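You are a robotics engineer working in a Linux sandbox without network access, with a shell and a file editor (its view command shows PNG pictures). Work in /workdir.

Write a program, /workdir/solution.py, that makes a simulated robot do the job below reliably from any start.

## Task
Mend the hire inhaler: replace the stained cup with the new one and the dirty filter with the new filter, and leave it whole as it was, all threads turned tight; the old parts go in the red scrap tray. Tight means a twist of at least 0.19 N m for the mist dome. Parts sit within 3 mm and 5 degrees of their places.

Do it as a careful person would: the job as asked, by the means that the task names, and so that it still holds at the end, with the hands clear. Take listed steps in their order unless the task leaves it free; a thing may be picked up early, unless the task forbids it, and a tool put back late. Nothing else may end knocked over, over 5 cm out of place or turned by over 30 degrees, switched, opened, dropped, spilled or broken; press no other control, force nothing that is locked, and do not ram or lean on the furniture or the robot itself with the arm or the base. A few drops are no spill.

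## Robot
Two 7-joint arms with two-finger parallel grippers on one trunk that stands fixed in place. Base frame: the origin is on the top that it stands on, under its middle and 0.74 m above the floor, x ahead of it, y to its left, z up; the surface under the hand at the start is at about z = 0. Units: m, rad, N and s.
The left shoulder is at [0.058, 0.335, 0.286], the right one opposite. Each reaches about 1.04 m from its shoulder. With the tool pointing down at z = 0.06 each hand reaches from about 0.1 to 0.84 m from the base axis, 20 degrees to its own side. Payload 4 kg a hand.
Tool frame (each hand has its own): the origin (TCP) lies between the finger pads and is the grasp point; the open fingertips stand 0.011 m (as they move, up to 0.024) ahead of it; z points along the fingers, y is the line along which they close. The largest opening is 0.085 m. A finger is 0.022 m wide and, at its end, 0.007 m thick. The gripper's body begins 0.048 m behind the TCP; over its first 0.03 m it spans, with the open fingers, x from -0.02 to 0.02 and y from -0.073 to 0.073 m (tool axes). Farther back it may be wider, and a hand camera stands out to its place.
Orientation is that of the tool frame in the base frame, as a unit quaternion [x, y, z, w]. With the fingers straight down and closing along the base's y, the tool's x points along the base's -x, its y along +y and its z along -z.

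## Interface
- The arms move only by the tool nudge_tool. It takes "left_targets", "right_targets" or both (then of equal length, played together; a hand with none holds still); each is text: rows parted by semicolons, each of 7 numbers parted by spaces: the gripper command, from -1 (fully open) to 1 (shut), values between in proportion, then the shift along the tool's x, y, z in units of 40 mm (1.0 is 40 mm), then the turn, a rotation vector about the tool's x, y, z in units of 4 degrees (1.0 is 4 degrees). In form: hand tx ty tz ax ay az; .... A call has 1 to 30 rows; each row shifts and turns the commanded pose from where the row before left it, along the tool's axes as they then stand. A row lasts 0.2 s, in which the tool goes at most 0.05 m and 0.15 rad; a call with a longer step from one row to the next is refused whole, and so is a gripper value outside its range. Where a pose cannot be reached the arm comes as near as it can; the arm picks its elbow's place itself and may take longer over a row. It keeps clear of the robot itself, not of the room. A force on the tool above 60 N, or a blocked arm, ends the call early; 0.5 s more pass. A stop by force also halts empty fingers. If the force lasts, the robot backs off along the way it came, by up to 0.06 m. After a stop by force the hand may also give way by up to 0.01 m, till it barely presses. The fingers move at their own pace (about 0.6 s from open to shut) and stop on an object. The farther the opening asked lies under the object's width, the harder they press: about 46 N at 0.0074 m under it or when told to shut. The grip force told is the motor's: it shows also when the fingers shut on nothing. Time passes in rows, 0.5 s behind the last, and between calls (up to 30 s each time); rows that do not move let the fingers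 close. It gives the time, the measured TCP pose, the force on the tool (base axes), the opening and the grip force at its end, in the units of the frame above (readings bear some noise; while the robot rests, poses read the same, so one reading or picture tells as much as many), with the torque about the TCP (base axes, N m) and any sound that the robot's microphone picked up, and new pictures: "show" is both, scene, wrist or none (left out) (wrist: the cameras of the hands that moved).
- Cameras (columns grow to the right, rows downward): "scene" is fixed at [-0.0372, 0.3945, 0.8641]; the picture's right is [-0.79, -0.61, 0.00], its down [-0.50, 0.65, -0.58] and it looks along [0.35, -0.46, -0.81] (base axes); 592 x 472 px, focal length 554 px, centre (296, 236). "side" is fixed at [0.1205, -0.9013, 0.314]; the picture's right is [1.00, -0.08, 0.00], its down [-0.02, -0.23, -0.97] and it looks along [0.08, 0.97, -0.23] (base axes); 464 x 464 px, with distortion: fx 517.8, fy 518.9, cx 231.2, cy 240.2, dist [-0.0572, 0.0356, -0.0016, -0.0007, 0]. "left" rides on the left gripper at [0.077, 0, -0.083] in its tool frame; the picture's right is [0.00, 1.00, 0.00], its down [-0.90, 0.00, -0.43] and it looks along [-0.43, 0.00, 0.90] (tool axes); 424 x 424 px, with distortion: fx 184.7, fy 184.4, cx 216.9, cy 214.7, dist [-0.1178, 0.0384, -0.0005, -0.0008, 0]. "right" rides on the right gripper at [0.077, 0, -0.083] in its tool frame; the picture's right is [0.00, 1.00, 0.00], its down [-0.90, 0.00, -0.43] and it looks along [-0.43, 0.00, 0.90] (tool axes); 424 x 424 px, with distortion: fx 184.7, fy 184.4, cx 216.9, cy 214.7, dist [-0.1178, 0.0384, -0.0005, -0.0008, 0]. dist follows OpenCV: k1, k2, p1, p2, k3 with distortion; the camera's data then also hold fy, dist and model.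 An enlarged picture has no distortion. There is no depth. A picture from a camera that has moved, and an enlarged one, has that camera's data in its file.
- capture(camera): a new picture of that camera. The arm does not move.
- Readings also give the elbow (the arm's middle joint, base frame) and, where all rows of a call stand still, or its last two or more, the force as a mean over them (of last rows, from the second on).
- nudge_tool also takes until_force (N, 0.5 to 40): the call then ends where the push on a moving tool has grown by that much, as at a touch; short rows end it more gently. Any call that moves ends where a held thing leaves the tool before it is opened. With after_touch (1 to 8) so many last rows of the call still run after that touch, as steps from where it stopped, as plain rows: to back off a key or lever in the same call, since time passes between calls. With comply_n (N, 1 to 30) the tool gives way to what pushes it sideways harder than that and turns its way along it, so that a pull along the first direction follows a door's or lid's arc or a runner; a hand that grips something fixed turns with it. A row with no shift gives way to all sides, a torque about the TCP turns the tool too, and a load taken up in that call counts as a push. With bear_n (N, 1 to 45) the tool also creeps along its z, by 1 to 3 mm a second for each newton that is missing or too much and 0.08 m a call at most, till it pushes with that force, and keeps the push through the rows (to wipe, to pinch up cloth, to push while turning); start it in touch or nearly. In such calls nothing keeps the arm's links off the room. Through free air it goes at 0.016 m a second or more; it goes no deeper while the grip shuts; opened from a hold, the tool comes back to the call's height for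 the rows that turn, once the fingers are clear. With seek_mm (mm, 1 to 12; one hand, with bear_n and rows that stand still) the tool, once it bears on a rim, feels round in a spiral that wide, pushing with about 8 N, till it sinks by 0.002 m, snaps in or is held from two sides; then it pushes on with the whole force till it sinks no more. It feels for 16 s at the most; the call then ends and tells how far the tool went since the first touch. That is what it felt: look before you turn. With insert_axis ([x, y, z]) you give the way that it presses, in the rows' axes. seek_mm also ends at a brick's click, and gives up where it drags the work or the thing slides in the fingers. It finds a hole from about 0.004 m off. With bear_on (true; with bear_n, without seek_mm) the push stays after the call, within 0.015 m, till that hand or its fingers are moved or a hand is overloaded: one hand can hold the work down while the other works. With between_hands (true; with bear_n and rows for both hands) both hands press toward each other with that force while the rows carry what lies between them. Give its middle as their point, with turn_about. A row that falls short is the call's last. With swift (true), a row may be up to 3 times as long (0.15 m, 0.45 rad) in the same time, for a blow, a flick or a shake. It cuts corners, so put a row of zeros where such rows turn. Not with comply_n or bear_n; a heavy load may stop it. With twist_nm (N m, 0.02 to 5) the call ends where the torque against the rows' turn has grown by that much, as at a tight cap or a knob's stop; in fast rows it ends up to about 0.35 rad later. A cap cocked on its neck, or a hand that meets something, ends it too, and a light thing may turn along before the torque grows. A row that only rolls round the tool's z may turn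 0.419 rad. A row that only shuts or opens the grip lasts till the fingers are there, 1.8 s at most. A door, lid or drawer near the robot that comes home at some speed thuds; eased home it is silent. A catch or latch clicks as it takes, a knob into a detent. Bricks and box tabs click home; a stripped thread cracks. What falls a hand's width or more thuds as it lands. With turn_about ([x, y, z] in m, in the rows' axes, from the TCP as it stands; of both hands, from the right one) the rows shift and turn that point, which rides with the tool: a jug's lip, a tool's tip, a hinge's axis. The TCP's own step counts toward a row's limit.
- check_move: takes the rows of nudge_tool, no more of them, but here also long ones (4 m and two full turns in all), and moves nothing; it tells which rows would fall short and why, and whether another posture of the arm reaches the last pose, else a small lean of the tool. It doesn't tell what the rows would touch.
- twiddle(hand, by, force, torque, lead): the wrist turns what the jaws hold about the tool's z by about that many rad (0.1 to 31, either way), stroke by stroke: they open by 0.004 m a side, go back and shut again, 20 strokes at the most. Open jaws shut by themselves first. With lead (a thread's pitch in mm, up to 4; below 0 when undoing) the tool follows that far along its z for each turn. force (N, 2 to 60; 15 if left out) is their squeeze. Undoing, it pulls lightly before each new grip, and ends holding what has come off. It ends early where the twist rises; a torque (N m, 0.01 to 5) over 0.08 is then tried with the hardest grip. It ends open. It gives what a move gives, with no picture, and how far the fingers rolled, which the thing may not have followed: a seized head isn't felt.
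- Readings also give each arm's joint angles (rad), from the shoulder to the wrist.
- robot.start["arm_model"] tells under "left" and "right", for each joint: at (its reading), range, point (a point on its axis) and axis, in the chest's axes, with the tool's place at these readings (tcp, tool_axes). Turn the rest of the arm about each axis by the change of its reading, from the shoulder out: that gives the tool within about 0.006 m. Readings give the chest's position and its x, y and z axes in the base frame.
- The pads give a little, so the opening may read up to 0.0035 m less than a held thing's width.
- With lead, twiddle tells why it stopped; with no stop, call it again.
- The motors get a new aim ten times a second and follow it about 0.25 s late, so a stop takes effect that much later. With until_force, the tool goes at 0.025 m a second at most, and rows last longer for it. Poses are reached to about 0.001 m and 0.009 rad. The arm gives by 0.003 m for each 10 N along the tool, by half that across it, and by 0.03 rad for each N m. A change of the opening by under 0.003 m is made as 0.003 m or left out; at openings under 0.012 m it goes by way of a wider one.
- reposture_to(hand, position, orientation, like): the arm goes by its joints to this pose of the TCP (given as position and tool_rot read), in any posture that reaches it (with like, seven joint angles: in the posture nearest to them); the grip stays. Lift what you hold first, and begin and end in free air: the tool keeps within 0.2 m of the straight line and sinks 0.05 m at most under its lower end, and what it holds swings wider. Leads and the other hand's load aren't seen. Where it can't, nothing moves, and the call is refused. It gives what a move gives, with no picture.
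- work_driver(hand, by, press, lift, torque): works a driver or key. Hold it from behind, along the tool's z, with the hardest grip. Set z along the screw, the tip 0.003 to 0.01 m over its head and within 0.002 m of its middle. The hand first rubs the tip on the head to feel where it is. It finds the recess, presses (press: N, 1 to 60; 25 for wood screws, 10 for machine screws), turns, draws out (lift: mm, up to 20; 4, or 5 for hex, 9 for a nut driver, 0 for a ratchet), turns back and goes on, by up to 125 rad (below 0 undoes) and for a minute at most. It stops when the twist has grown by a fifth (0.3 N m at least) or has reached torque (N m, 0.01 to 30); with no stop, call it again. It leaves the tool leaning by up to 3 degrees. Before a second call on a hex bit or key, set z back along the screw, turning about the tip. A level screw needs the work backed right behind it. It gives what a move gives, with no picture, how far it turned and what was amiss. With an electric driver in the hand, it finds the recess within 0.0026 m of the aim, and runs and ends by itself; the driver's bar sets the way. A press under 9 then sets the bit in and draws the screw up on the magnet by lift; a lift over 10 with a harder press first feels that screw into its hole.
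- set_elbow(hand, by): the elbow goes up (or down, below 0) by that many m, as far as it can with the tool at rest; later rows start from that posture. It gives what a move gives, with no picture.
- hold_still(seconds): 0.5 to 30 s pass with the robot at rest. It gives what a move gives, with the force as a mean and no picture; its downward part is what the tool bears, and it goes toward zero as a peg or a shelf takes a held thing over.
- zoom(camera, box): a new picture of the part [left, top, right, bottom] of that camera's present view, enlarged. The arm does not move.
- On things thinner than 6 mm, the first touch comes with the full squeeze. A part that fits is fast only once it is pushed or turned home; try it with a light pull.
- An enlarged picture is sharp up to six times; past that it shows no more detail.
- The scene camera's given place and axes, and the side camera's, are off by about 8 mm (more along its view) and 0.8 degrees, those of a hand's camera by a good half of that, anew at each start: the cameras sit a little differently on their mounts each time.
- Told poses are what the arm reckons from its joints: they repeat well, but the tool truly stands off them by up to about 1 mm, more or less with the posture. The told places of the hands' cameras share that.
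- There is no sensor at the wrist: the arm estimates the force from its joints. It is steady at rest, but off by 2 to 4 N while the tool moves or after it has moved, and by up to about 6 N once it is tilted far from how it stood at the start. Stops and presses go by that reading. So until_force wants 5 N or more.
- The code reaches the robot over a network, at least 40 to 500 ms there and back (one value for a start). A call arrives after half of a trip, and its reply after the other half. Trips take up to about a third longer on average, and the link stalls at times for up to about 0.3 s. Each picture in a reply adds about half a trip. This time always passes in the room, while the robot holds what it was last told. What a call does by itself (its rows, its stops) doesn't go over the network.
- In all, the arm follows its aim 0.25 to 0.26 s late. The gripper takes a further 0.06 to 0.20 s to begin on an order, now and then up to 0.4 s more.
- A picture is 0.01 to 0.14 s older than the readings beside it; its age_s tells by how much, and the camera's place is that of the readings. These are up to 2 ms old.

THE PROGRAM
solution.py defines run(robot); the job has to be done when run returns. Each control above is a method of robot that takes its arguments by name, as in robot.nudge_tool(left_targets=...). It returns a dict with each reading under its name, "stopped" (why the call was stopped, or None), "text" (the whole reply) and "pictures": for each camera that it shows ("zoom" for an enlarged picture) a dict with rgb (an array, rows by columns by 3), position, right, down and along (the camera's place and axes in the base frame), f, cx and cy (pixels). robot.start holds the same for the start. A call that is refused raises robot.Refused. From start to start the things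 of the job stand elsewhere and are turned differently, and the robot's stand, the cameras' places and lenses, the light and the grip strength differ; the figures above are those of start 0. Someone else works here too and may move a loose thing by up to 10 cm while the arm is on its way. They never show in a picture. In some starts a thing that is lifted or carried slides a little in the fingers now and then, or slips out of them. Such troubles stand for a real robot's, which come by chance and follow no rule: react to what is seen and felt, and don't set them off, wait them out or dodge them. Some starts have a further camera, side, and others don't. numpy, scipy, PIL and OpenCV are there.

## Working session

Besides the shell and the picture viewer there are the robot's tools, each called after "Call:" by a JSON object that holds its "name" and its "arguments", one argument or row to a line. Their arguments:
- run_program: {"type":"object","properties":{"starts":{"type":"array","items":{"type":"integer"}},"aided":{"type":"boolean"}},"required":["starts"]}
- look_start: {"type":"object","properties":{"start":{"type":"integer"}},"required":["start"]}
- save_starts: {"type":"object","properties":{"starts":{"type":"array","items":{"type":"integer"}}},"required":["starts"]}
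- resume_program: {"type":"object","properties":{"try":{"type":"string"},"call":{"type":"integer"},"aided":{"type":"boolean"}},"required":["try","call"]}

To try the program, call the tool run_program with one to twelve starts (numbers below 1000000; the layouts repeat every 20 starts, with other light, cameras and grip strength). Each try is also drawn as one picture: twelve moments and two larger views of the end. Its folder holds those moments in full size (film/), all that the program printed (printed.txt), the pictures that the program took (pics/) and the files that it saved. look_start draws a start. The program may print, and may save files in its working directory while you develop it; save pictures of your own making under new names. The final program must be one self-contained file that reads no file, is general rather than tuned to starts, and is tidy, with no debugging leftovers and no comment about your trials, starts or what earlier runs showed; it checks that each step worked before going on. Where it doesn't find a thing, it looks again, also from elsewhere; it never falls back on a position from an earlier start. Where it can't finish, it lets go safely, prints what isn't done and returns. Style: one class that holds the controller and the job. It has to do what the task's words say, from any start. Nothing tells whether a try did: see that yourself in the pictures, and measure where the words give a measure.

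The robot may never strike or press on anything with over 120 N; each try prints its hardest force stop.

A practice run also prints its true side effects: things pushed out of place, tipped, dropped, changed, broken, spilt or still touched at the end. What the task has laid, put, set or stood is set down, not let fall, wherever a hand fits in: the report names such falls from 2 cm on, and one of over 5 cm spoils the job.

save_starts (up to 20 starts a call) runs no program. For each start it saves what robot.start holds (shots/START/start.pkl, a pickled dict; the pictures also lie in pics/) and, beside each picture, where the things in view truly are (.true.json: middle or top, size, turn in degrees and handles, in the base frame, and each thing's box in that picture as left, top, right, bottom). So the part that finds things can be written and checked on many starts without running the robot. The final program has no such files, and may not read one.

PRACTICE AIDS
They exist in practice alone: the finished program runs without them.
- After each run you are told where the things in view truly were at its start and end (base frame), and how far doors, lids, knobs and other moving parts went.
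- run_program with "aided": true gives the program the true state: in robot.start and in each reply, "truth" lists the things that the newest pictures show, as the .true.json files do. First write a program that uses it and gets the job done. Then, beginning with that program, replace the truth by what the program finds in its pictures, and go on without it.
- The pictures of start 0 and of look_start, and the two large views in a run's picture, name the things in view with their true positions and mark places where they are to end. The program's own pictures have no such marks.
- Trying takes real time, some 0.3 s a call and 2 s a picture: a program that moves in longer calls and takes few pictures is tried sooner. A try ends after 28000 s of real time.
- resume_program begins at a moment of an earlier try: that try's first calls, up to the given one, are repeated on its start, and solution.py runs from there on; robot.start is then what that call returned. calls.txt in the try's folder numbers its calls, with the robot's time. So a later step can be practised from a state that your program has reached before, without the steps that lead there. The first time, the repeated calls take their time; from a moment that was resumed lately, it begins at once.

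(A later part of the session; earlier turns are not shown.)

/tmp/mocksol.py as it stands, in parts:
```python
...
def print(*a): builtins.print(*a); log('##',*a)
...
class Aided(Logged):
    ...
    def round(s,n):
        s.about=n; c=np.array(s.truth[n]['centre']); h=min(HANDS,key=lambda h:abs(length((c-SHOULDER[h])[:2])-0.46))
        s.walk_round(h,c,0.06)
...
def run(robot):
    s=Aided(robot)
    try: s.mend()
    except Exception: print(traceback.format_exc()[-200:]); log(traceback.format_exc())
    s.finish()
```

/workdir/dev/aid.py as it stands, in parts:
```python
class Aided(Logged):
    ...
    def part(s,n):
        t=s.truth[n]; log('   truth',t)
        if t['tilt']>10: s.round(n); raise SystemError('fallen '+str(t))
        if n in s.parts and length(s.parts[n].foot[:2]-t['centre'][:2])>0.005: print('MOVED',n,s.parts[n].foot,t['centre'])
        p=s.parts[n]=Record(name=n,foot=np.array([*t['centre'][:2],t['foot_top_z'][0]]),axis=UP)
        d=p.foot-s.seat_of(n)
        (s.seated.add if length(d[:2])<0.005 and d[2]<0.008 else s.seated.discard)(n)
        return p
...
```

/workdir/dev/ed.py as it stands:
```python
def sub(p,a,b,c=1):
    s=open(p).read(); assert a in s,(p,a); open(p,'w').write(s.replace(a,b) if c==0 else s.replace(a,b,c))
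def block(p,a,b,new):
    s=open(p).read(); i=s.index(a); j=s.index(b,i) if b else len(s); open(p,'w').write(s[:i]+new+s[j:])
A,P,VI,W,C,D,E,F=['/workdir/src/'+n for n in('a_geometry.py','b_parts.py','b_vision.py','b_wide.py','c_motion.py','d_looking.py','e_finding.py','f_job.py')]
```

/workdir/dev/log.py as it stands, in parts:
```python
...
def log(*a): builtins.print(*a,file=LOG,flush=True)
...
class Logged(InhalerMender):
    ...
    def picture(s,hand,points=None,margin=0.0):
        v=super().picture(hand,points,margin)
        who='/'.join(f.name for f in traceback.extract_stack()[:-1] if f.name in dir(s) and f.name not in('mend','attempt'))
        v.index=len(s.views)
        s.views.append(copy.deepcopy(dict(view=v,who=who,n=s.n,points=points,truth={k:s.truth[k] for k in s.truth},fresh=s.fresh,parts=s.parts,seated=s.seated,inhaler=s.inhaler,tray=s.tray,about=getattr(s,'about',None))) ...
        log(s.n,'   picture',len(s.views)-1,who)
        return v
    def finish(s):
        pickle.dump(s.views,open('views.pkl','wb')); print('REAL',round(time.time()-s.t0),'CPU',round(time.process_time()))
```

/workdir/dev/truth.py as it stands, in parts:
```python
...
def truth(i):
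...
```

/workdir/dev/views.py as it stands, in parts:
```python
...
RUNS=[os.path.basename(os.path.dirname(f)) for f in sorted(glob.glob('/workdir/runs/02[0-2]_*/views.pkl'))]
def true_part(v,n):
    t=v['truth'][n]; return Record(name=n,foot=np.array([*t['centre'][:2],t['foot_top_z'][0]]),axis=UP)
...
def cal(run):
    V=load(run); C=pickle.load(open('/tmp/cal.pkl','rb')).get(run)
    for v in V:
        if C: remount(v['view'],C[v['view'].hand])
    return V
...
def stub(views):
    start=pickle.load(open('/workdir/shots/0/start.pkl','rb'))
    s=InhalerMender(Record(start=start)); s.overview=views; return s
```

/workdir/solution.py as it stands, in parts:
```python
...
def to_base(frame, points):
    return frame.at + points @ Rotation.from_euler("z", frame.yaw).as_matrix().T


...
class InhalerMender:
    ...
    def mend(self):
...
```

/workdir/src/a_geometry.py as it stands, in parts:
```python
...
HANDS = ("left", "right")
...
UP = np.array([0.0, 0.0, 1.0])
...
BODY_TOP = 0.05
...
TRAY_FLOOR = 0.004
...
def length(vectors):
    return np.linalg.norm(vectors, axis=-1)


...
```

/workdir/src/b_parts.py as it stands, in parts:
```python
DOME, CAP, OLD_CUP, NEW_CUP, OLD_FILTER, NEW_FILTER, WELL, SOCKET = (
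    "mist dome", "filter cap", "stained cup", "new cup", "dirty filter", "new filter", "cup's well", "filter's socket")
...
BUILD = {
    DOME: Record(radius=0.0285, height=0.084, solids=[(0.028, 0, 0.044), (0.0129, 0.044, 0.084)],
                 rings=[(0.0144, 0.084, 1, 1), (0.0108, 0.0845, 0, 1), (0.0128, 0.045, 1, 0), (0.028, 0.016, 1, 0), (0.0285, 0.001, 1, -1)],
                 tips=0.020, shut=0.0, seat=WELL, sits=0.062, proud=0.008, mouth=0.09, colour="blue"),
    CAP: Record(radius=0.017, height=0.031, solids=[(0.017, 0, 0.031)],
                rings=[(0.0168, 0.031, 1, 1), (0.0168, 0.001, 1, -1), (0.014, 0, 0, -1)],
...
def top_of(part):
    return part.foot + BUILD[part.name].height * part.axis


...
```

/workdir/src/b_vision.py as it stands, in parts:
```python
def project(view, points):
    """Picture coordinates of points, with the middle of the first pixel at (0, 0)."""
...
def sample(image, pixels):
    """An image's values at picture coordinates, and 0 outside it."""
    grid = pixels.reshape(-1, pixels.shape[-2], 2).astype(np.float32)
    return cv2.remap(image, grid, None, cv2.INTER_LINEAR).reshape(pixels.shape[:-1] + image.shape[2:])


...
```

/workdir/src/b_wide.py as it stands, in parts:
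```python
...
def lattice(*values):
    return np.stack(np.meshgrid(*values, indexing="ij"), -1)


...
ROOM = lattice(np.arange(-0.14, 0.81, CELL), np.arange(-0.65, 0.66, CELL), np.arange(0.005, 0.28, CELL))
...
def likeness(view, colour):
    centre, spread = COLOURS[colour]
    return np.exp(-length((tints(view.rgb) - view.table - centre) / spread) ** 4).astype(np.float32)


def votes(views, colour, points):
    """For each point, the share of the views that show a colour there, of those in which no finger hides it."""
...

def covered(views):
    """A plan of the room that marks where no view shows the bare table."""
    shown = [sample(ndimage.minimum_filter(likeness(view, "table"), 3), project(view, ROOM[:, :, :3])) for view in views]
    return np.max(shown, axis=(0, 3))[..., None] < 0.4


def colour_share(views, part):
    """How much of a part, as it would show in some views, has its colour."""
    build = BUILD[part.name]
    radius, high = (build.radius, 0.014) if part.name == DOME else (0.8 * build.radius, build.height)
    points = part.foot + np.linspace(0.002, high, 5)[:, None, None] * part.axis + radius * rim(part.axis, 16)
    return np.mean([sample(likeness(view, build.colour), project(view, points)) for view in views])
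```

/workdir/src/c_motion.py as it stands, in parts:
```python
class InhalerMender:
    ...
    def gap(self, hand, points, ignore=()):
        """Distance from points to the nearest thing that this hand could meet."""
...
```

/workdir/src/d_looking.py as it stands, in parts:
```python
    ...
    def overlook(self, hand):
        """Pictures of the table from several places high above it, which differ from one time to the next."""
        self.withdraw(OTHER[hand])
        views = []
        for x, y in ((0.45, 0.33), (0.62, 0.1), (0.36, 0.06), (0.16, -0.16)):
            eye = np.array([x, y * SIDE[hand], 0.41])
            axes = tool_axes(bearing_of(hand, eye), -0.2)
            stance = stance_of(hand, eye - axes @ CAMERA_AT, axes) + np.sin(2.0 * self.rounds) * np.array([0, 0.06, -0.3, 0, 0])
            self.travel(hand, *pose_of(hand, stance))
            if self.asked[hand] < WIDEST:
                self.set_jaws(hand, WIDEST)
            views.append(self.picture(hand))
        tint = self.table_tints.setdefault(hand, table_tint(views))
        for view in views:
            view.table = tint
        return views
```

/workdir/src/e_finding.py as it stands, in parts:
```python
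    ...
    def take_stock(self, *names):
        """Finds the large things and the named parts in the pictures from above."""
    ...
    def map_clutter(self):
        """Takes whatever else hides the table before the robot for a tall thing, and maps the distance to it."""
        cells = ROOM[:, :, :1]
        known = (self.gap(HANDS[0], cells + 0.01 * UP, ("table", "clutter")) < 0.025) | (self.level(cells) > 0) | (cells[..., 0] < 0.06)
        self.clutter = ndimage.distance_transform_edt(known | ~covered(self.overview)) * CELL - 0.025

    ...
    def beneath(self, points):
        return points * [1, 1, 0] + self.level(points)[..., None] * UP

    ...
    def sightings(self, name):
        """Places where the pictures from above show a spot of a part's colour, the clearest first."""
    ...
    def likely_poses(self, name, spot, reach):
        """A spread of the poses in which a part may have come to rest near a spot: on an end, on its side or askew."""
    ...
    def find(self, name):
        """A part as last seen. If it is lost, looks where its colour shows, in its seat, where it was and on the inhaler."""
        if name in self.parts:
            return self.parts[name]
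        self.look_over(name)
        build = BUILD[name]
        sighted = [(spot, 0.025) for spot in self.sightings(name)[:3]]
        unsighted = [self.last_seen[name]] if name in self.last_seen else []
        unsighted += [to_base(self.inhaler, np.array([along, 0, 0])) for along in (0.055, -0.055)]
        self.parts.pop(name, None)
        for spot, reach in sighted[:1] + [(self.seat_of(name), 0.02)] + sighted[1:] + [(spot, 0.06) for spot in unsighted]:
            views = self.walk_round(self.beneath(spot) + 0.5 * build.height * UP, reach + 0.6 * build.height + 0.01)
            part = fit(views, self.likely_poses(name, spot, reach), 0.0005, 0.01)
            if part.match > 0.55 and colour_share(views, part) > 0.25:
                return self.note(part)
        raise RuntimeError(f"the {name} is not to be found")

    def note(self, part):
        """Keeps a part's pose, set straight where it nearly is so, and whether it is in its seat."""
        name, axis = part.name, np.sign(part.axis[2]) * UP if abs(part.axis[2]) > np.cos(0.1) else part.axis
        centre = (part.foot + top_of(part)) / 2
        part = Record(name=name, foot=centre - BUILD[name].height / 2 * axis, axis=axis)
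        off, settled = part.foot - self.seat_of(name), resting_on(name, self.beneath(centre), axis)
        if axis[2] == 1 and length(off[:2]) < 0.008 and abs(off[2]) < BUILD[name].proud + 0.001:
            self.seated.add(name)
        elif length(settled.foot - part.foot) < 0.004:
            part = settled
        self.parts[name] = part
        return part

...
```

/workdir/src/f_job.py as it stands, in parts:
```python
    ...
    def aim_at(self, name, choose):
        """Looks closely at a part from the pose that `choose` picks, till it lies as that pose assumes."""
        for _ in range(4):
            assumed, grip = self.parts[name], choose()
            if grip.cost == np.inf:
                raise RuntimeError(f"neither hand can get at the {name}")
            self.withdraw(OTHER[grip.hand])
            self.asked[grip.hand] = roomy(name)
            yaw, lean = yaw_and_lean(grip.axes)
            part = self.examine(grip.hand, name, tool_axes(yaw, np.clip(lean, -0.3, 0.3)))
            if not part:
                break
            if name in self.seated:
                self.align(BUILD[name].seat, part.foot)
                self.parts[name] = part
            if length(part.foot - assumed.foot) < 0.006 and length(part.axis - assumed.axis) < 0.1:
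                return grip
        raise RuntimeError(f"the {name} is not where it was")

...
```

View /tmp/a.png

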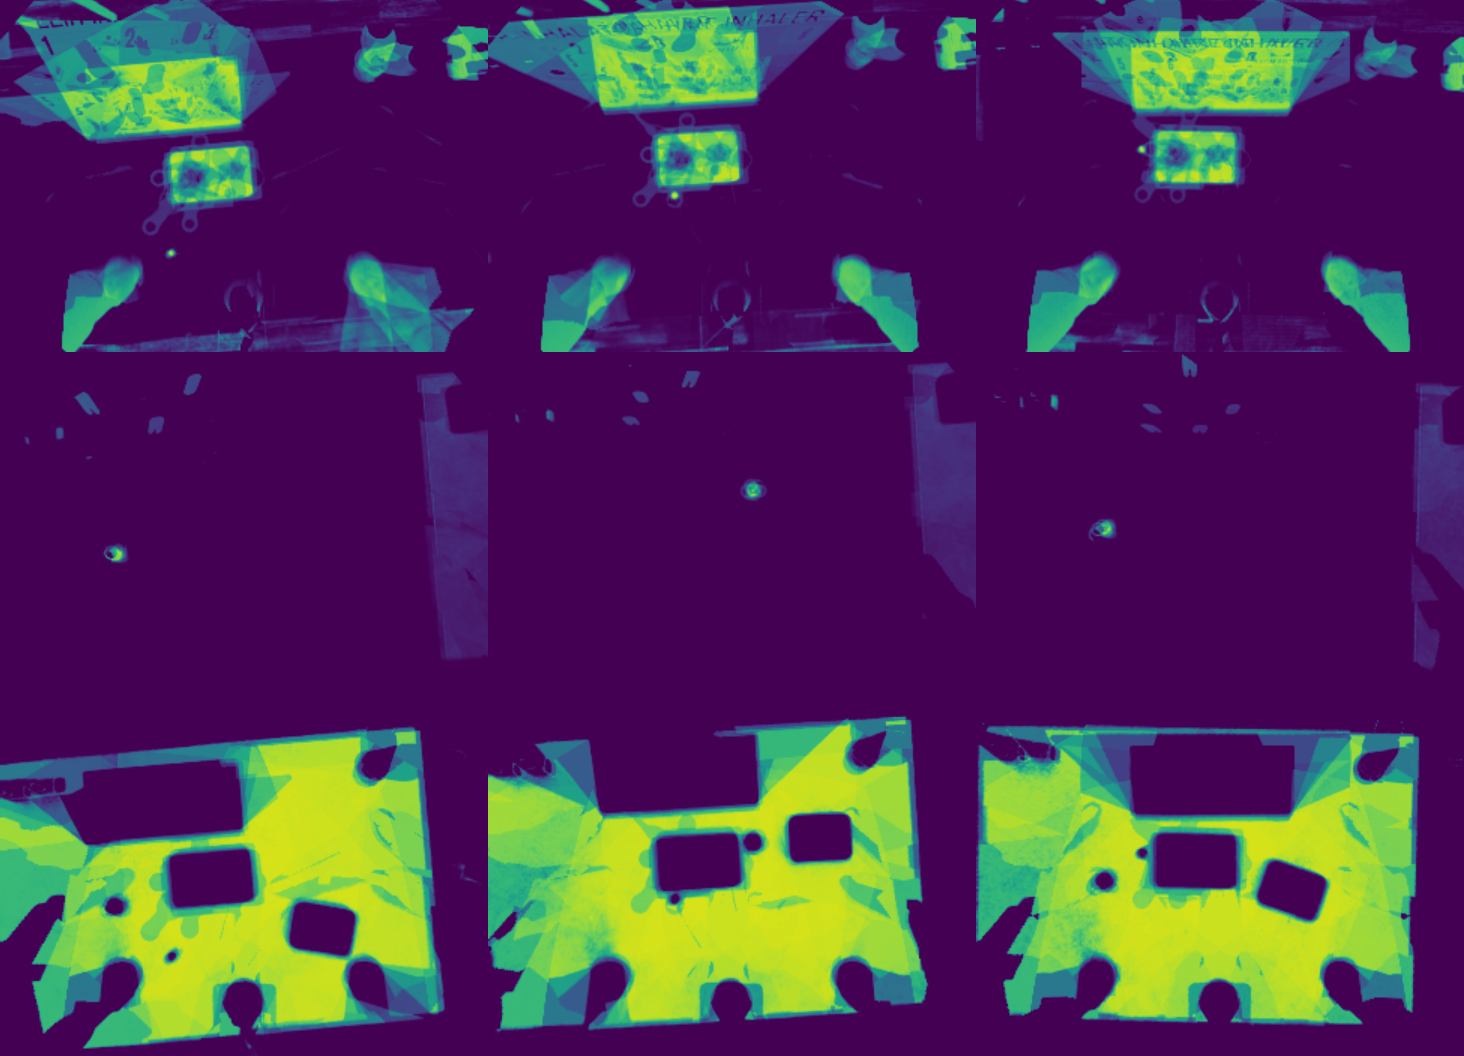

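```bash
cd /workdir/dev && python3 - <<'EOF'
from ed import *
block(E,"    def sightings(","    def likely_poses(",'''    def sightings(self, name):
        """Places where the pictures from above show a spot of a part's colour on a plain ground, the clearest first."""
        build, step = BUILD[name], 0.004
        spots = self.beneath(lattice(np.arange(-0.14, 0.8, step), np.arange(-0.65, 0.65, step), [0.0])[:, :, 0])
        points = spots + 0.018 * UP
        grounds = [("table", 0), ("red", TRAY_FLOOR), ("white", BODY_TOP)]
        ground = sum(votes(self.overview, colour, spots) * (spots[..., 2] == level) for colour, level in grounds if colour != build.colour)
        share = votes(self.overview, build.colour, points) ** 2
        share *= self.gap(HANDS[0], points * [1, 1, 0] + 0.02 * UP if build.colour == "white" else points, (name, "table", "clutter")) > 0.004
        clarity = ndimage.gaussian_filter(share, 0.6 * build.radius / step) * ndimage.gaussian_filter(ground, 2 * build.radius / step)
        peaks = (clarity == ndimage.maximum_filter(clarity, 17)) & (clarity > 0.04)
        self.dbg = np.sort(clarity[peaks])[::-1][:3]
        return list(spots[peaks][np.argsort(-clarity[peaks])])

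''')
EOF
cat > t.py <<'EOF'
from views import *
from multiprocessing import Pool
def one(run):
    V=cal(run); ov=[v for v in V if 'overlook' in v['who']]; vs=ov[:8]; s=stub([v['view'] for v in vs]); s.take_stock(); o=[]
    for n in (NEW_CUP,NEW_FILTER):
        S=s.sightings(n); o+=[s.dbg,((S[0]-true_part(vs[-1],n).foot)*1e3).round()[:2] if S else None]
    o+=['false',*[(s.sightings(n),s.dbg[:1])[1] for n in(DOME,CAP,OLD_CUP,OLD_FILTER)]]
    for k in range(8,len(ov),4):
        vs=ov[k:k+4]; s.overview=[v['view'] for v in vs]; s.parts=dict(vs[0]['parts']); o+=['\n    ']
        for n in (DOME,CAP,OLD_CUP,NEW_CUP,OLD_FILTER,NEW_FILTER):
            if n in vs[2]['fresh']:
                S=s.sightings(n); t=vs[2]['truth'][n]; o+=[n,t['foot_top_z'][0],s.dbg[:2],round(length((S[0]-t['centre'])[:2])*1e3) if S else None,'|']
    print(run[-2:],*o,flush=True)
Pool(2).map(one,RUNS,1)
EOF
OMP_NUM_THREADS=1 python3 t.py
```

```text
23 [0.09] [-4. -3.] [0.22 0.09 0.09] [-7.  3.] false [] [0.14] [] [0.15]
21 [0.23] [ 5. -8.] [0.2  0.13 0.12] [-2.  4.] false [] [0.13] [] [0.15]
29 [0.17] [ 1. -4.] [0.29 0.1  0.09] [-1.  1.] false [] [0.14] [] [0.09]
41 [0.31] [ 5. -8.] [0.16 0.12 0.11] [-2.  4.] false [] [0.15] [] [0.2]
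50 [0.17] [ 1. -4.] [0.19 0.14 0.12] [-2. -1.] false [] [0.04] [] [0.14]
43 [0.09] [-4.  1.] [0.14 0.09 0.08] [-7.  3.] false [] [0.14] [] [0.12] 
     mist dome 0.062 [0.18] 183 | filter cap -0.006 [0.33 0.05] 5 | stained cup 0.004 [] None | new cup 0.052 [] None | dirty filter 0.004 [0.17 0.16] 250 | new filter 0.052 [0.14 0.12] 426 |
60 [0.22] [ 3. -4.] [0.31 0.12 0.11] [0. 0.] false [] [0.13] [] [0.13]
63 [0.07] [ 0. -3.] [0.16 0.09 0.07] [-3.  3.] false [] [0.13] [] [0.17]
62 [0.25] [-1. -8.] [0.22 0.17 0.16] [-5.  5.] false [] [0.14] [] [0.14] 
     mist dome 0.0 [] None | filter cap 0.055 [0.18 0.05] 13 | stained cup 0.052 [] None | new cup 0.0 [0.27] 8 | new filter 0.0 [0.33 0.16] 4 | 
     mist dome 0.062 [] None | filter cap 0.0 [0.4] 3 | stained cup 0.004 [0.12] 4 | new cup 0.052 [] None | dirty filter 0.004 [0.19 0.19] 867 | new filter 0.053 [0.3  0.19] 454 |
65 [0.26] [ -1. -11.] [0.23 0.19 0.11] [-5.  3.] false [] [0.1] [] [0.14]
64 [0.12] [-1. -1.] [0.28 0.13 0.12] [-4.  2.] false [] [0.12] [] [0.12] 
     mist dome 0.0 [] None | filter cap 0.0 [0.41 0.04] 2 | stained cup 0.004 [0.1] 6 | new cup 0.052 [] None | dirty filter 0.052 [0.4  0.22] 2 | new filter 0.0 [0.31 0.15] 2 |
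66 [0.23] [0. 0.] [0.32 0.18 0.12] [-4.  1.] false [] [0.14] [] [0.14] 
     mist dome 0.0 [] None | filter cap 0.055 [0.17] 14 | stained cup 0.052 [] None | new cup 0.0 [0.3  0.04] 0 | new filter 0.0 [0.34 0.15] 4 |
68 [0.29] [  1. -10.] [0.23 0.1  0.09] [-8.  3.] false [] [0.12] [] [0.17]
71 [0.19] [-1. -2.] [0.2  0.13 0.11] [-6.  3.] false [] [0.12] [] [0.1]
72 [0.1] [ 4. -6.] [0.26 0.12 0.11] [-4.  0.] false [] [0.13] [] [0.16] 
     mist dome 0.062 [0.23] 151 | filter cap 0.0 [0.32] 4 | stained cup 0.004 [0.07] 8 | new cup 0.052 [] None | dirty filter 0.004 [0.21 0.21] 269 | new filter 0.052 [0.18 0.14] 454 |
73 [0.27] [ 4. -7.] [0.27 0.1  0.09] [-4.  3.] false [] [0.13] [] [0.18]
75 [0.24 0.07] [ 1. -6.] [0.2  0.13 0.12] [-3.  4.] false [] [0.13] [] [0.13]
78 [0.26] [ 4. -6.] [0.3  0.13 0.13] [-5.  1.] false [] [0.14] [] [0.2] 
     mist dome 0.0 [] None | filter cap 0.0 [0.37 0.06] 3 | stained cup 0.004 [0.07] 6 | new cup 0.052 [] None | dirty filter 0.052 [0.45 0.19] 3 | new filter 0.0 [0.31 0.16] 5 | 
     mist dome -0.017 [0.13] 18 | filter cap 0.0 [0.37 0.15] 3 | stained cup 0.004 [0.07] 6 | new cup 0.052 [] None | dirty filter 0.052 [0.46 0.18] 3 | new filter 0.0 [0.3  0.25] 5 |
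```

```bash
cd /workdir/dev && python3 - <<'EOF'
from ed import *
block(E,"    def sightings(","    def likely_poses(",'''    def sightings(self, name):
        """Places where something of a part's size hides the ground in every picture from above, the likeliest first."""
        build, step = BUILD[name], 0.004
        spots = self.beneath(lattice(np.arange(-0.14, 0.8, step), np.arange(-0.65, 0.65, step), [0.0])[:, :, 0])
        points, size = spots + 0.012 * UP, build.radius / step
        ground = sum(shown(self.overview, colour, points) * (spots[..., 2] == level)
                     for colour, level in (("table", 0), ("red", TRAY_FLOOR), ("white", BODY_TOP)))
        unknown = (1 - ground) * (self.gap(HANDS[0], points, (name, "table", "clutter")) > 0.004)
        unknown *= ndimage.minimum_filter(spots[..., 2], 3) == spots[..., 2]
        fullness = ndimage.gaussian_filter(unknown, 0.7 * size) - 1.6 * ndimage.gaussian_filter(unknown, 2.5 * size)
        merit = fullness * (0.3 + ndimage.gaussian_filter(votes(self.overview, build.colour, points), 0.5 * size))
        peaks = (fullness == ndimage.maximum_filter(fullness, 11)) & (fullness > 0.1)
        o=np.argsort(-merit[peaks])[:3]; self.dbg = merit[peaks][o]; self.dbg2=fullness[peaks][o]
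        return list(spots[peaks][np.argsort(-merit[peaks])])

''')
block(W,"def covered(","def colour_share(",'''def shown(views, colour, points):
    """For each point, how well the view that suits best shows a colour there."""
    return np.max([sample(ndimage.minimum_filter(likeness(view, colour), 3), project(view, points)) for view in views], axis=0)


''')
sub(E,"known | ~covered(self.overview))","known | (shown(self.overview, \"table\", ROOM[:, :, :3]).max(2, keepdims=True) > 0.4))")
EOF
OMP_NUM_THREADS=1 python3 t.py
```

```text
23 [0.42 0.12 0.12] [-4. -3.] [0.36 0.26 0.25] [-3. -1.] false [0.15] [0.15] [0.16] [0.3]
21 [0.51 0.11 0.11] [-3.  0.] [0.44 0.24 0.23] [-2.  0.] false [0.15] [0.16] [0.16] [0.3]
29 [0.52 0.11 0.09] [-3.  0.] [0.43 0.25 0.21] [-1. -3.] false [0.13] [0.17] [0.17] [0.29]
41 [0.62 0.14 0.13] [1. 0.] [0.45 0.43 0.27] [-2.  0.] false [0.15] [0.17] [0.18] [0.35]
50 [0.52 0.13 0.1 ] [-3.  0.] [0.38 0.21 0.18] [-2. -1.] false [0.14] [0.17] [0.18] [0.29]
43 [0.44 0.15 0.13] [-4.  1.] [0.32 0.29 0.27] [-3. -1.] false [0.15] [0.16] [0.17] [0.3] 
     mist dome 0.062 [0.23 0.12] 181 | filter cap -0.006 [0.51 0.12] 13 | stained cup 0.004 [0.18 0.15] 2 | new cup 0.052 [0.15 0.12] 176 | dirty filter 0.004 [0.17 0.17] 297 | new filter 0.052 [0.28 0.26] 86 |
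60 [0.53 0.12 0.11] [-1.  0.] [0.5  0.29 0.2 ] [0. 0.] false [0.13] [0.18] [0.18] [0.24]
63 [0.41 0.16 0.15] [-4.  1.] [0.34 0.25 0.23] [-3. -1.] false [0.15] [0.16] [0.16] [0.32]
62 [0.58 0.14 0.12] [-1. -4.] [0.39 0.37 0.28] [251.  89.] false [0.13] [0.18] [0.18] [0.27] 
     mist dome 0.0 [0.2  0.12] 4 | filter cap 0.055 [0.14 0.13] 211 | stained cup 0.052 [0.15 0.13] 184 | new cup 0.0 [0.58 0.15] 1 | new filter 0.0 [0.45 0.25] 4 | 
     mist dome 0.062 [0.11 0.11] 542 | filter cap 0.0 [0.69 0.12] 3 | stained cup 0.004 [0.34 0.13] 1 | new cup 0.052 [0.13 0.12] 391 | dirty filter 0.004 [0.33 0.21] 1 | new filter 0.053 [0.41 0.32] 453 |
65 [0.59 0.11 0.11] [-1. -3.] [0.41 0.34 0.31] [-125. -565.] false [0.13] [0.19] [0.18] [0.3]
64 [0.46 0.13 0.12] [-5. -1.] [0.46 0.22 0.22] [0. 2.] false [0.15] [0.14] [0.15] [0.27] 
     mist dome 0.0 [0.19 0.12] 1 | filter cap 0.0 [0.68 0.15] 2 | stained cup 0.004 [0.29 0.16] 4 | new cup 0.052 [0.16 0.12] 176 | dirty filter 0.052 [0.19 0.12] 279 | new filter 0.0 [0.47 0.23] 2 |
66 [0.57 0.12 0.12] [0. 0.] [0.52 0.33 0.2 ] [0. 1.] false [0.13] [0.18] [0.18] [0.22] 
     mist dome 0.0 [0.18 0.04] 2 | filter cap 0.055 [0.1  0.07] 539 | stained cup 0.052 [0.1  0.06] 458 | new cup 0.0 [0.59 0.12] 4 | new filter 0.0 [0.52 0.34] 1 |
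68 [0.6  0.13 0.12] [-3. -2.] [0.51 0.42 0.36] [420.  87.] false [0.13] [0.18] [0.18] [0.25]
71 [0.53 0.12 0.11] [-1.  2.] [0.48 0.24 0.22] [-2. -1.] false [0.13] [0.17] [0.17] [0.24]
72 [0.45 0.15 0.12] [ 0. -2.] [0.45 0.39 0.21] [0. 0.] false [0.13] [0.18] [0.18] [0.26] 
     mist dome 0.062 [0.37 0.11] 149 | filter cap 0.0 [0.66 0.13] 2 | stained cup 0.004 [0.28 0.18] 1 | new cup 0.052 [0.18 0.13] 149 | dirty filter 0.004 [0.33 0.2 ] 1 | new filter 0.052 [0.22 0.22] 557 |
73 [0.59 0.16 0.12] [0. 1.] [0.42 0.2  0.17] [ 0. -1.] false [0.13] [0.19] [0.19] [0.29]
75 [0.58 0.11 0.11] [ 1. -2.] [0.48 0.23 0.22] [1. 0.] false [0.13] [0.18] [0.18] [0.32]
78 [0.59 0.14 0.13] [ 0. -2.] [0.45 0.24 0.2 ] [-1.  1.] false [0.14] [0.18] [0.18] [0.22] 
     mist dome 0.0 [0.2  0.11] 1 | filter cap 0.0 [0.65 0.1 ] 1 | stained cup 0.004 [0.31 0.12] 2 | new cup 0.052 [0.11 0.09] 556 | dirty filter 0.052 [0.17 0.17] 270 | new filter 0.0 [0.44 0.39] 1 | 
     mist dome -0.017 [0.36 0.12] 4 | filter cap 0.0 [0.65 0.27] 1 | stained cup 0.004 [0.31 0.13] 2 | new cup 0.052 [0.13 0.12] 255 | dirty filter 0.052 [0.21 0.17] 270 | new filter 0.0 [0.45 0.42] 1 |
```

```bash
cd /workdir/dev && cp t.py t_sight.py && sed -i 's/self.dbg2=fullness\[peaks\]\[o\]/self.dbg2=unknown/' ../src/e_finding.py && cat > t.py <<'EOF'
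from views import *
ims=[]
for run,k in [('022_start62',0),('022_start65',0),('022_start68',0),('021_start43',0),('021_start43',8),('022_start78',8)]:
    V=cal(run); ov=[v for v in V if 'overlook' in v['who']]; s=stub([v['view'] for v in ov[:8]]); s.take_stock()
    if k: s.overview=[v['view'] for v in ov[k:k+4]]; s.parts={}
    S=s.sightings(NEW_FILTER)
    im=cv2.resize(cv2.applyColorMap((s.dbg2*255).astype(np.uint8),cv2.COLORMAP_VIRIDIS),None,fx=1.6,fy=1.6)
    for i,p in enumerate(S[:3]): cv2.circle(im,(int((p[1]+0.65)*400),int((p[0]+0.14)*400)),16-3*i,(0,0,255))
    ims.append(im[::-1,::-1])
cv2.imwrite('/tmp/a.png',np.vstack([np.hstack(ims[:3]),np.hstack(ims[3:])]))
EOF
OMP_NUM_THREADS=1 python3 t.py
```

```text
(no output)
```

View /tmp/a.png

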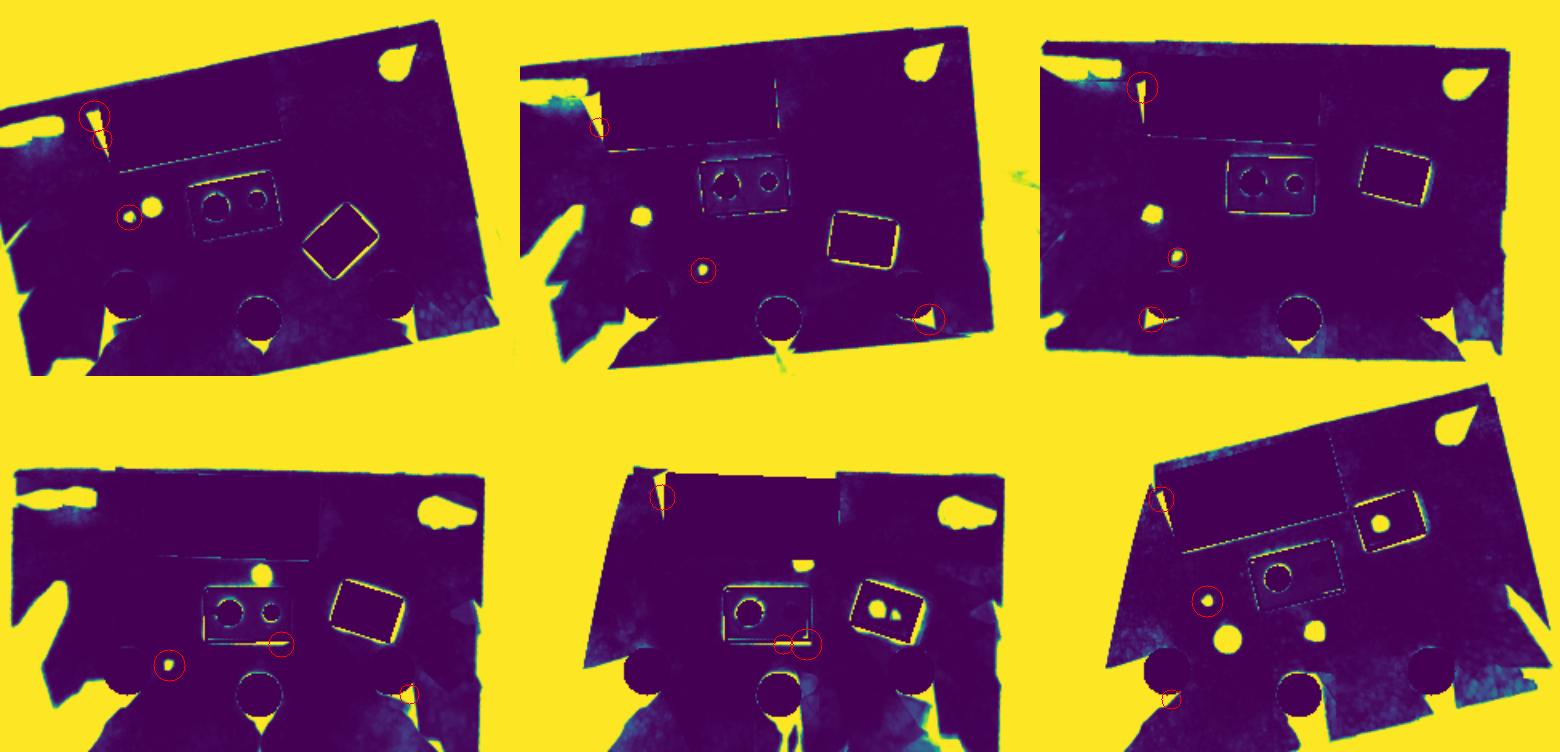

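```bash
cd /workdir/dev && python3 - <<'EOF'
from ed import *
block(E,"        ground = sum(shown(","        o=np.argsort",'''        grounds = [(colour, spots[..., 2] == level) for colour, level in (("table", 0), ("red", TRAY_FLOOR), ("white", BODY_TOP))]
        in_one, in_most = (sum(count(self.overview, colour, points) * where for colour, where in grounds) for count in (shown, votes))
        unknown = ndimage.grey_opening((1 - in_one) * (self.gap(HANDS[0], points, (name, "table", "clutter")) > 0.002), 3)
        fullness = ndimage.gaussian_filter(unknown, 0.7 * size) - 2 * ndimage.gaussian_filter(unknown, 2.5 * size)
        hue = ndimage.gaussian_filter(votes(self.overview, build.colour, points), 0.5 * size)
        merit = fullness * (0.3 + hue) * np.minimum(ndimage.gaussian_filter(in_most, 2.5 * size) / 0.45, 1)
        peaks = (fullness == ndimage.maximum_filter(fullness, 11)) & (merit > 0.05)
''')
sub(D,"((0.45, 0.33), (0.62, 0.1)","((0.47, 0.44), (0.62, 0.1)")
EOF
OMP_NUM_THREADS=1 python3 t_sight.py | sed 's/mist //; s/filter cap/cap/; s/stained/old/; s/dirty/old/'
```

```text
23 [0.3  0.09 0.08] [-4.  1.] [0.32 0.1  0.09] [-3. -1.] false [0.12] [0.11] [0.12] [0.21]
21 [0.44 0.1  0.05] [-3.  0.] [0.39 0.08 0.07] [-2.  0.] false [0.14] [0.13] [0.14] [0.27]
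41 [0.54 0.11 0.09] [1. 0.] [0.39 0.1  0.09] [-2.  0.] false [0.14] [0.15] [0.16] [0.3]
29 [0.48 0.08 0.07] [-3.  0.] [0.38 0.1  0.06] [-1. -3.] false [0.12] [0.16] [0.16] [0.25]
50 [0.46 0.11 0.1 ] [-3.  0.] [0.34 0.1  0.09] [-2. -1.] false [0.13] [0.15] [0.16] [0.26]
43 [0.33 0.1  0.09] [-4.  1.] [0.28 0.19 0.14] [-3. -1.] false [0.12] [0.12] [0.13] [0.27] 
     dome 0.062 [0.25 0.1 ] 178 | cap -0.006 [0.5  0.08] 13 | old cup 0.004 [0.18 0.15] 2 | new cup 0.052 [0.15 0.08] 176 | old filter 0.004 [0.14 0.1 ] 3 | new filter 0.052 [0.23 0.11] 88 |
60 [0.48 0.1  0.07] [-1.  0.] [0.44 0.13 0.08] [0. 0.] false [0.13] [0.16] [0.17] [0.19]
63 [0.29 0.1  0.09] [-4.  1.] [0.3  0.1  0.09] [-3. -1.] false [0.12] [0.1] [0.11] [0.28]
62 [0.52 0.09 0.07] [-1. -4.] [0.32 0.15 0.09] [-1.  1.] false [0.12] [0.16] [0.16] [0.23] 
     dome 0.0 [0.18 0.09] 4 | cap 0.055 [0.1 0.1] 211 | old cup 0.052 [0.11 0.1 ] 184 | new cup 0.0 [0.52 0.11] 1 | new filter 0.0 [0.38 0.11] 4 | 
     dome 0.062 [0.09 0.08] 399 | cap 0.0 [0.62 0.09] 3 | old cup 0.004 [0.37 0.09] 1 | new cup 0.052 [0.09 0.07] 89 | old filter 0.004 [0.29 0.16] 1 | new filter 0.053 [0.2  0.09] 175 |
65 [0.53 0.09 0.07] [-1. -3.] [0.3  0.1  0.09] [-1. -1.] false [0.12] [0.16] [0.17] [0.27]
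64 [0.32 0.11 0.08] [-5. -1.] [0.4  0.08 0.07] [0. 2.] false [0.13] [0.12] [0.11] [0.23] 
     dome 0.0 [0.18 0.08] 1 | cap 0.0 [0.62 0.11] 2 | old cup 0.004 [0.29 0.12] 4 | new cup 0.052 [0.12 0.08] 172 | old filter 0.052 [0.15 0.15] 279 | new filter 0.0 [0.4  0.19] 2 |
68 [0.54 0.1  0.07] [-3. -2.] [0.31 0.16 0.09] [-4. -1.] false [0.12] [0.16] [0.16] [0.22]
66 [0.52 0.1  0.1 ] [0. 0.] [0.46 0.1  0.1 ] [0. 1.] false [0.13] [0.17] [0.17] [0.19] 
     dome 0.0 [0.17] 2 | cap 0.055 [0.06] 539 | old cup 0.052 [0.06] 452 | new cup 0.0 [0.53 0.08] 4 | new filter 0.0 [0.45 0.09] 1 |
71 [0.49 0.12 0.07] [-1.  2.] [0.43 0.08] [-2. -1.] false [0.13] [0.16] [0.16] [0.22]
72 [0.41 0.11 0.09] [ 0. -2.] [0.39 0.07 0.07] [0. 0.] false [0.13] [0.16] [0.16] [0.22] 
     dome 0.062 [0.36 0.07] 149 | cap 0.0 [0.59 0.1 ] 2 | old cup 0.004 [0.3  0.16] 4 | new cup 0.052 [0.16 0.1 ] 149 | old filter 0.004 [0.3  0.13] 1 | new filter 0.052 [0.21 0.15] 71 |
73 [0.53 0.11 0.1 ] [0. 1.] [0.36 0.09 0.07] [ 0. -1.] false [0.12] [0.17] [0.17] [0.25]
75 [0.52 0.1  0.07] [ 1. -2.] [0.43 0.12 0.07] [1. 0.] false [0.12] [0.17] [0.17] [0.28]
78 [0.54 0.12 0.1 ] [ 0. -2.] [0.4  0.09 0.08] [-1.  1.] false [0.13] [0.16] [0.16] [0.19] 
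     dome 0.0 [0.18 0.08] 1 | cap 0.0 [0.58 0.06] 1 | old cup 0.004 [0.32 0.07] 2 | new cup 0.052 [0.07 0.05] 553 | old filter 0.052 [0.11 0.09] 270 | new filter 0.0 [0.38 0.21] 1 | 
     dome -0.017 [0.32 0.08] 4 | cap 0.0 [0.57 0.18] 1 | old cup 0.004 [0.32 0.09] 2 | new cup 0.052 [0.09 0.09] 251 | old filter 0.052 [0.12 0.1 ] 274 | new filter 0.0 [0.36 0.21] 3 |
```

```bash
cd /workdir/dev && python3 - <<'EOF'
from ed import *
block(E,"        o=np.argsort","        return list(spots","")
sub(E,'''            if part.match > 0.55 and colour_share(views, part) > 0.25:
                return self.note(part)
''','''            if part.match > 0.65 and colour_share(views, part) > 0.15:
                self.note(part)
                self.map_clutter()
                return self.parts[name]
''')
sub(E,"        self.parts[name] = part\n        return part\n\n    def lose","        self.parts[name] = part\n\n    def lose")
sub(E,"        centre = (part.foot + top_of(part)) / 2\n","        if name in (OLD_FILTER, NEW_FILTER) and axis[2] < 0:\n            axis = -axis\n        centre = (part.foot + top_of(part)) / 2\n")
EOF
mv aid.py ../old/aid_old.py
cat > real.py <<'EOF'


_fit,_locate,_share,_mount=fit,locate,colour_share,mount_error
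ME=[]
def fit(views,guess,*a,**k):
    f=_fit(views,guess,*a,**k); s=ME[0]; who=traceback.extract_stack()[-2].name
    if who in('calibrate','<listcomp>'): return f
    who=traceback.extract_stack()[-3].name+'/'+who; n=f.name; t=s.truth.get(n); err=None
    if t and n in s.fresh: err=((f.foot+(0.028 if n==DOME else BUILD[n].height/2)*f.axis-t['centre'])@views[0].tool*1e3).round(1).tolist(),t['tilt']
    if n in(WELL,SOCKET) and 'hire inhaler' in s.fresh:
        t=s.truth['hire inhaler']; err=((f.foot-to_base(Record(at=np.array([*t['centre'][:2],0.]),yaw=np.radians(t['yaw'])),BUILD[n].at))@views[0].tool*1e3).round(1).tolist()
    log('   FIT',who,n,'m=%.2f'%f.match,'moved',((f.foot-guess.foot)@views[0].tool*1e3).round(1).tolist() if np.ndim(guess.foot)==1 else f.foot,'tilt',round(np.degrees(np.arccos(np.clip(f.axis[2],-1,1)))),'err',err)
    return f
def locate(views,p):
    f=_locate(views,p); log('   LOCATE',f.at,round(np.degrees(f.yaw)),round(f.match,2)); return f
def colour_share(v,p):
    c=_share(v,p); log('   SHARE',round(c,2)); return c
def mount_error(a,b):
    e,xy,m=_mount(a,b); log('   CAL',(e*1e3).round(1).tolist(),xy.ravel(),(np.percentile(m,[50,75,100])*1e3).round(2)); return e,xy,m
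class Real(Logged):
    pass
def run(robot):
    s=Real(robot); ME.append(s)
    try: s.mend()
    except Exception: print(traceback.format_exc()[-200:]); log(traceback.format_exc())
    s.finish()
EOF
sed -i "s/v.index=len(s.views)/v.index=len(s.views); v.load=s.held[hand]/" log.py
cat > build.sh <<'EOF'
#!/bin/bash
cd /workdir; cat src/*.py dev/log.py dev/real.py "$@" > solution.py; python3 -m pyflakes solution.py 2>/dev/null | grep -v redefinition; python3 -c "import ast;ast.parse(open('solution.py').read())"
EOF
chmod +x build.sh; ./build.sh; cd ..; grep -n "self.search\|gives_way\|self.empty\|WELL_AT\|\.seat\[" src/*.py
```

```text
src/c_motion.py:113:    def gives_way(self, hand, force):
src/c_motion.py:141:            if arrived or self.tcp(hand)[2] < height + 0.0035 or not self.gives_way(hand, push + 4):
```

Call:
{"name": "run_program", "arguments": {
  "starts": [80,83],
  "aided": true
}}

```text
start 80: the program ran to its end; ended at 599 s after 429 calls; force stops 0; side effects: none; picture: runs/023_start80/film.png
truly, at the start (base frame, m): new cup middle [0.133, 0.054, 0.019], turned 51.0 degrees; new filter middle [0.28, 0.274, 0.014], turned -17.0 degrees; mist dome middle [0.312, 0.062, 0.09], turned -80.0 degrees; mouthpiece middle [0.312, 0.062, 0.126], turned -80.0 degrees; filter cap middle [0.331, -0.041, 0.071], turned -80.0 degrees; stained cup middle [0.312, 0.062, 0.071], turned -80.0 degrees; red scrap tray top [0.246, -0.308, 0.004], turned -49.0 degrees; leaflet middle [0.513, 0.137, 0.133], turned -88.0 degrees; hire inhaler middle [0.315, 0.017, 0.037], turned -80.0 degrees; sea salt spray box middle [0.524, 0.475, 0.075], turned -84.0 degrees; scrap tray middle [0.246, -0.308, 0.014], turned -49.0 degrees; wash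 bottle middle [0.66, -0.38, 0.105], turned -105.0 degrees
truly, at the end (base frame, m): new cup middle [0.313, 0.062, 0.071], turned 42.0 degrees; new filter middle [0.331, -0.041, 0.066], turned -36.0 degrees; mist dome middle [0.312, 0.062, 0.09], turned 172.0 degrees; mouthpiece middle [0.312, 0.062, 0.126], turned 172.0 degrees; filter cap middle [0.331, -0.041, 0.071], turned 20.0 degrees; stained cup middle [0.234, -0.297, 0.023], turned -110.0 degrees; dirty filter middle [0.261, -0.328, 0.018], turned -170.0 degrees; red scrap tray top [0.246, -0.308, 0.004], turned -49.0 degrees; sea salt spray box middle [0.503, 0.558, 0.075], turned -77.0 degrees; sea salt spray box middle [0.524, 0.475, 0.075], turned -84.0 degrees; wash bottle middle [0.66, -0.38, 0.105], turned -105.0 degrees; leaflet middle [0.349, 0.857, 0.133], turned -170.0 degrees; scrap tray middle [0.246, -0.308, 0.014], turned -49.0 degrees; box of nitrile gloves middle [0.707, -0.701, 0.033], turned -76.0 degrees
The mist dome took a twist of 0.85 N m.
Trouble: the new filter sits askew in the fingers.
Trouble: the new filter sits askew in the fingers.
The inhaler is mended.
REAL 590 CPU 49

start 83: the program ran to its end; ended at 778 s after 507 calls; force stops 0; side effects: none; picture: runs/023_start83/film.png
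truly, at the start (base frame, m): new cup middle [0.304, -0.007, 0.019], turned 163.0 degrees; new filter middle [0.079, 0.227, 0.014], turned 98.0 degrees; mist dome middle [0.207, 0.076, 0.09], turned -91.0 degrees; mouthpiece middle [0.207, 0.076, 0.126], turned -91.0 degrees; filter cap middle [0.206, -0.029, 0.071], turned -91.0 degrees; stained cup middle [0.207, 0.076, 0.071], turned -91.0 degrees; red scrap tray top [0.209, -0.269, 0.004], turned -108.0 degrees; sea salt spray box middle [0.495, 0.441, 0.075], turned -95.0 degrees; leaflet middle [0.445, 0.069, 0.133], turned -92.0 degrees; sea salt spray box middle [0.49, 0.526, 0.075], turned -88.0 degrees; wash bottle middle [0.463, -0.424, 0.105], turned -116.0 degrees; scrap tray middle [0.209, -0.269, 0.014], turned -108.0 degrees; hire inhaler middle [0.202, 0.031, 0.037], turned -91.0 degrees
truly, at the end (base frame, m): new cup middle [0.207, 0.075, 0.071], turned -76.0 degrees; new filter middle [0.205, -0.03, 0.066], turned -165.0 degrees; mist dome middle [0.207, 0.076, 0.09], turned -171.0 degrees; mouthpiece middle [0.207, 0.076, 0.126], turned -171.0 degrees; filter cap middle [0.205, -0.029, 0.071], turned 74.0 degrees; stained cup middle [0.223, -0.249, 0.023], turned -101.0 degrees; dirty filter middle [0.206, -0.299, 0.018], turned 38.0 degrees; red scrap tray top [0.209, -0.269, 0.004], turned -108.0 degrees; sea salt spray box middle [0.49, 0.526, 0.075], turned -88.0 degrees; wash bottle middle [0.463, -0.424, 0.105], turned -116.0 degrees; sea salt spray box middle [0.495, 0.441, 0.075], turned -95.0 degrees; box of nitrile gloves middle [0.448, -0.748, 0.033], turned -87.0 degrees; leaflet middle [0.396, 0.849, 0.133], turned 179.0 degrees
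Trouble: the new cup is not where it was.
The mist dome took a twist of 0.64 N m.
Trouble: the new filter sits askew in the fingers.
Trouble: the new filter sits askew in the fingers.
Trouble: the new filter sits askew in the fingers.
The inhaler is mended.
REAL 703 CPU 69
```

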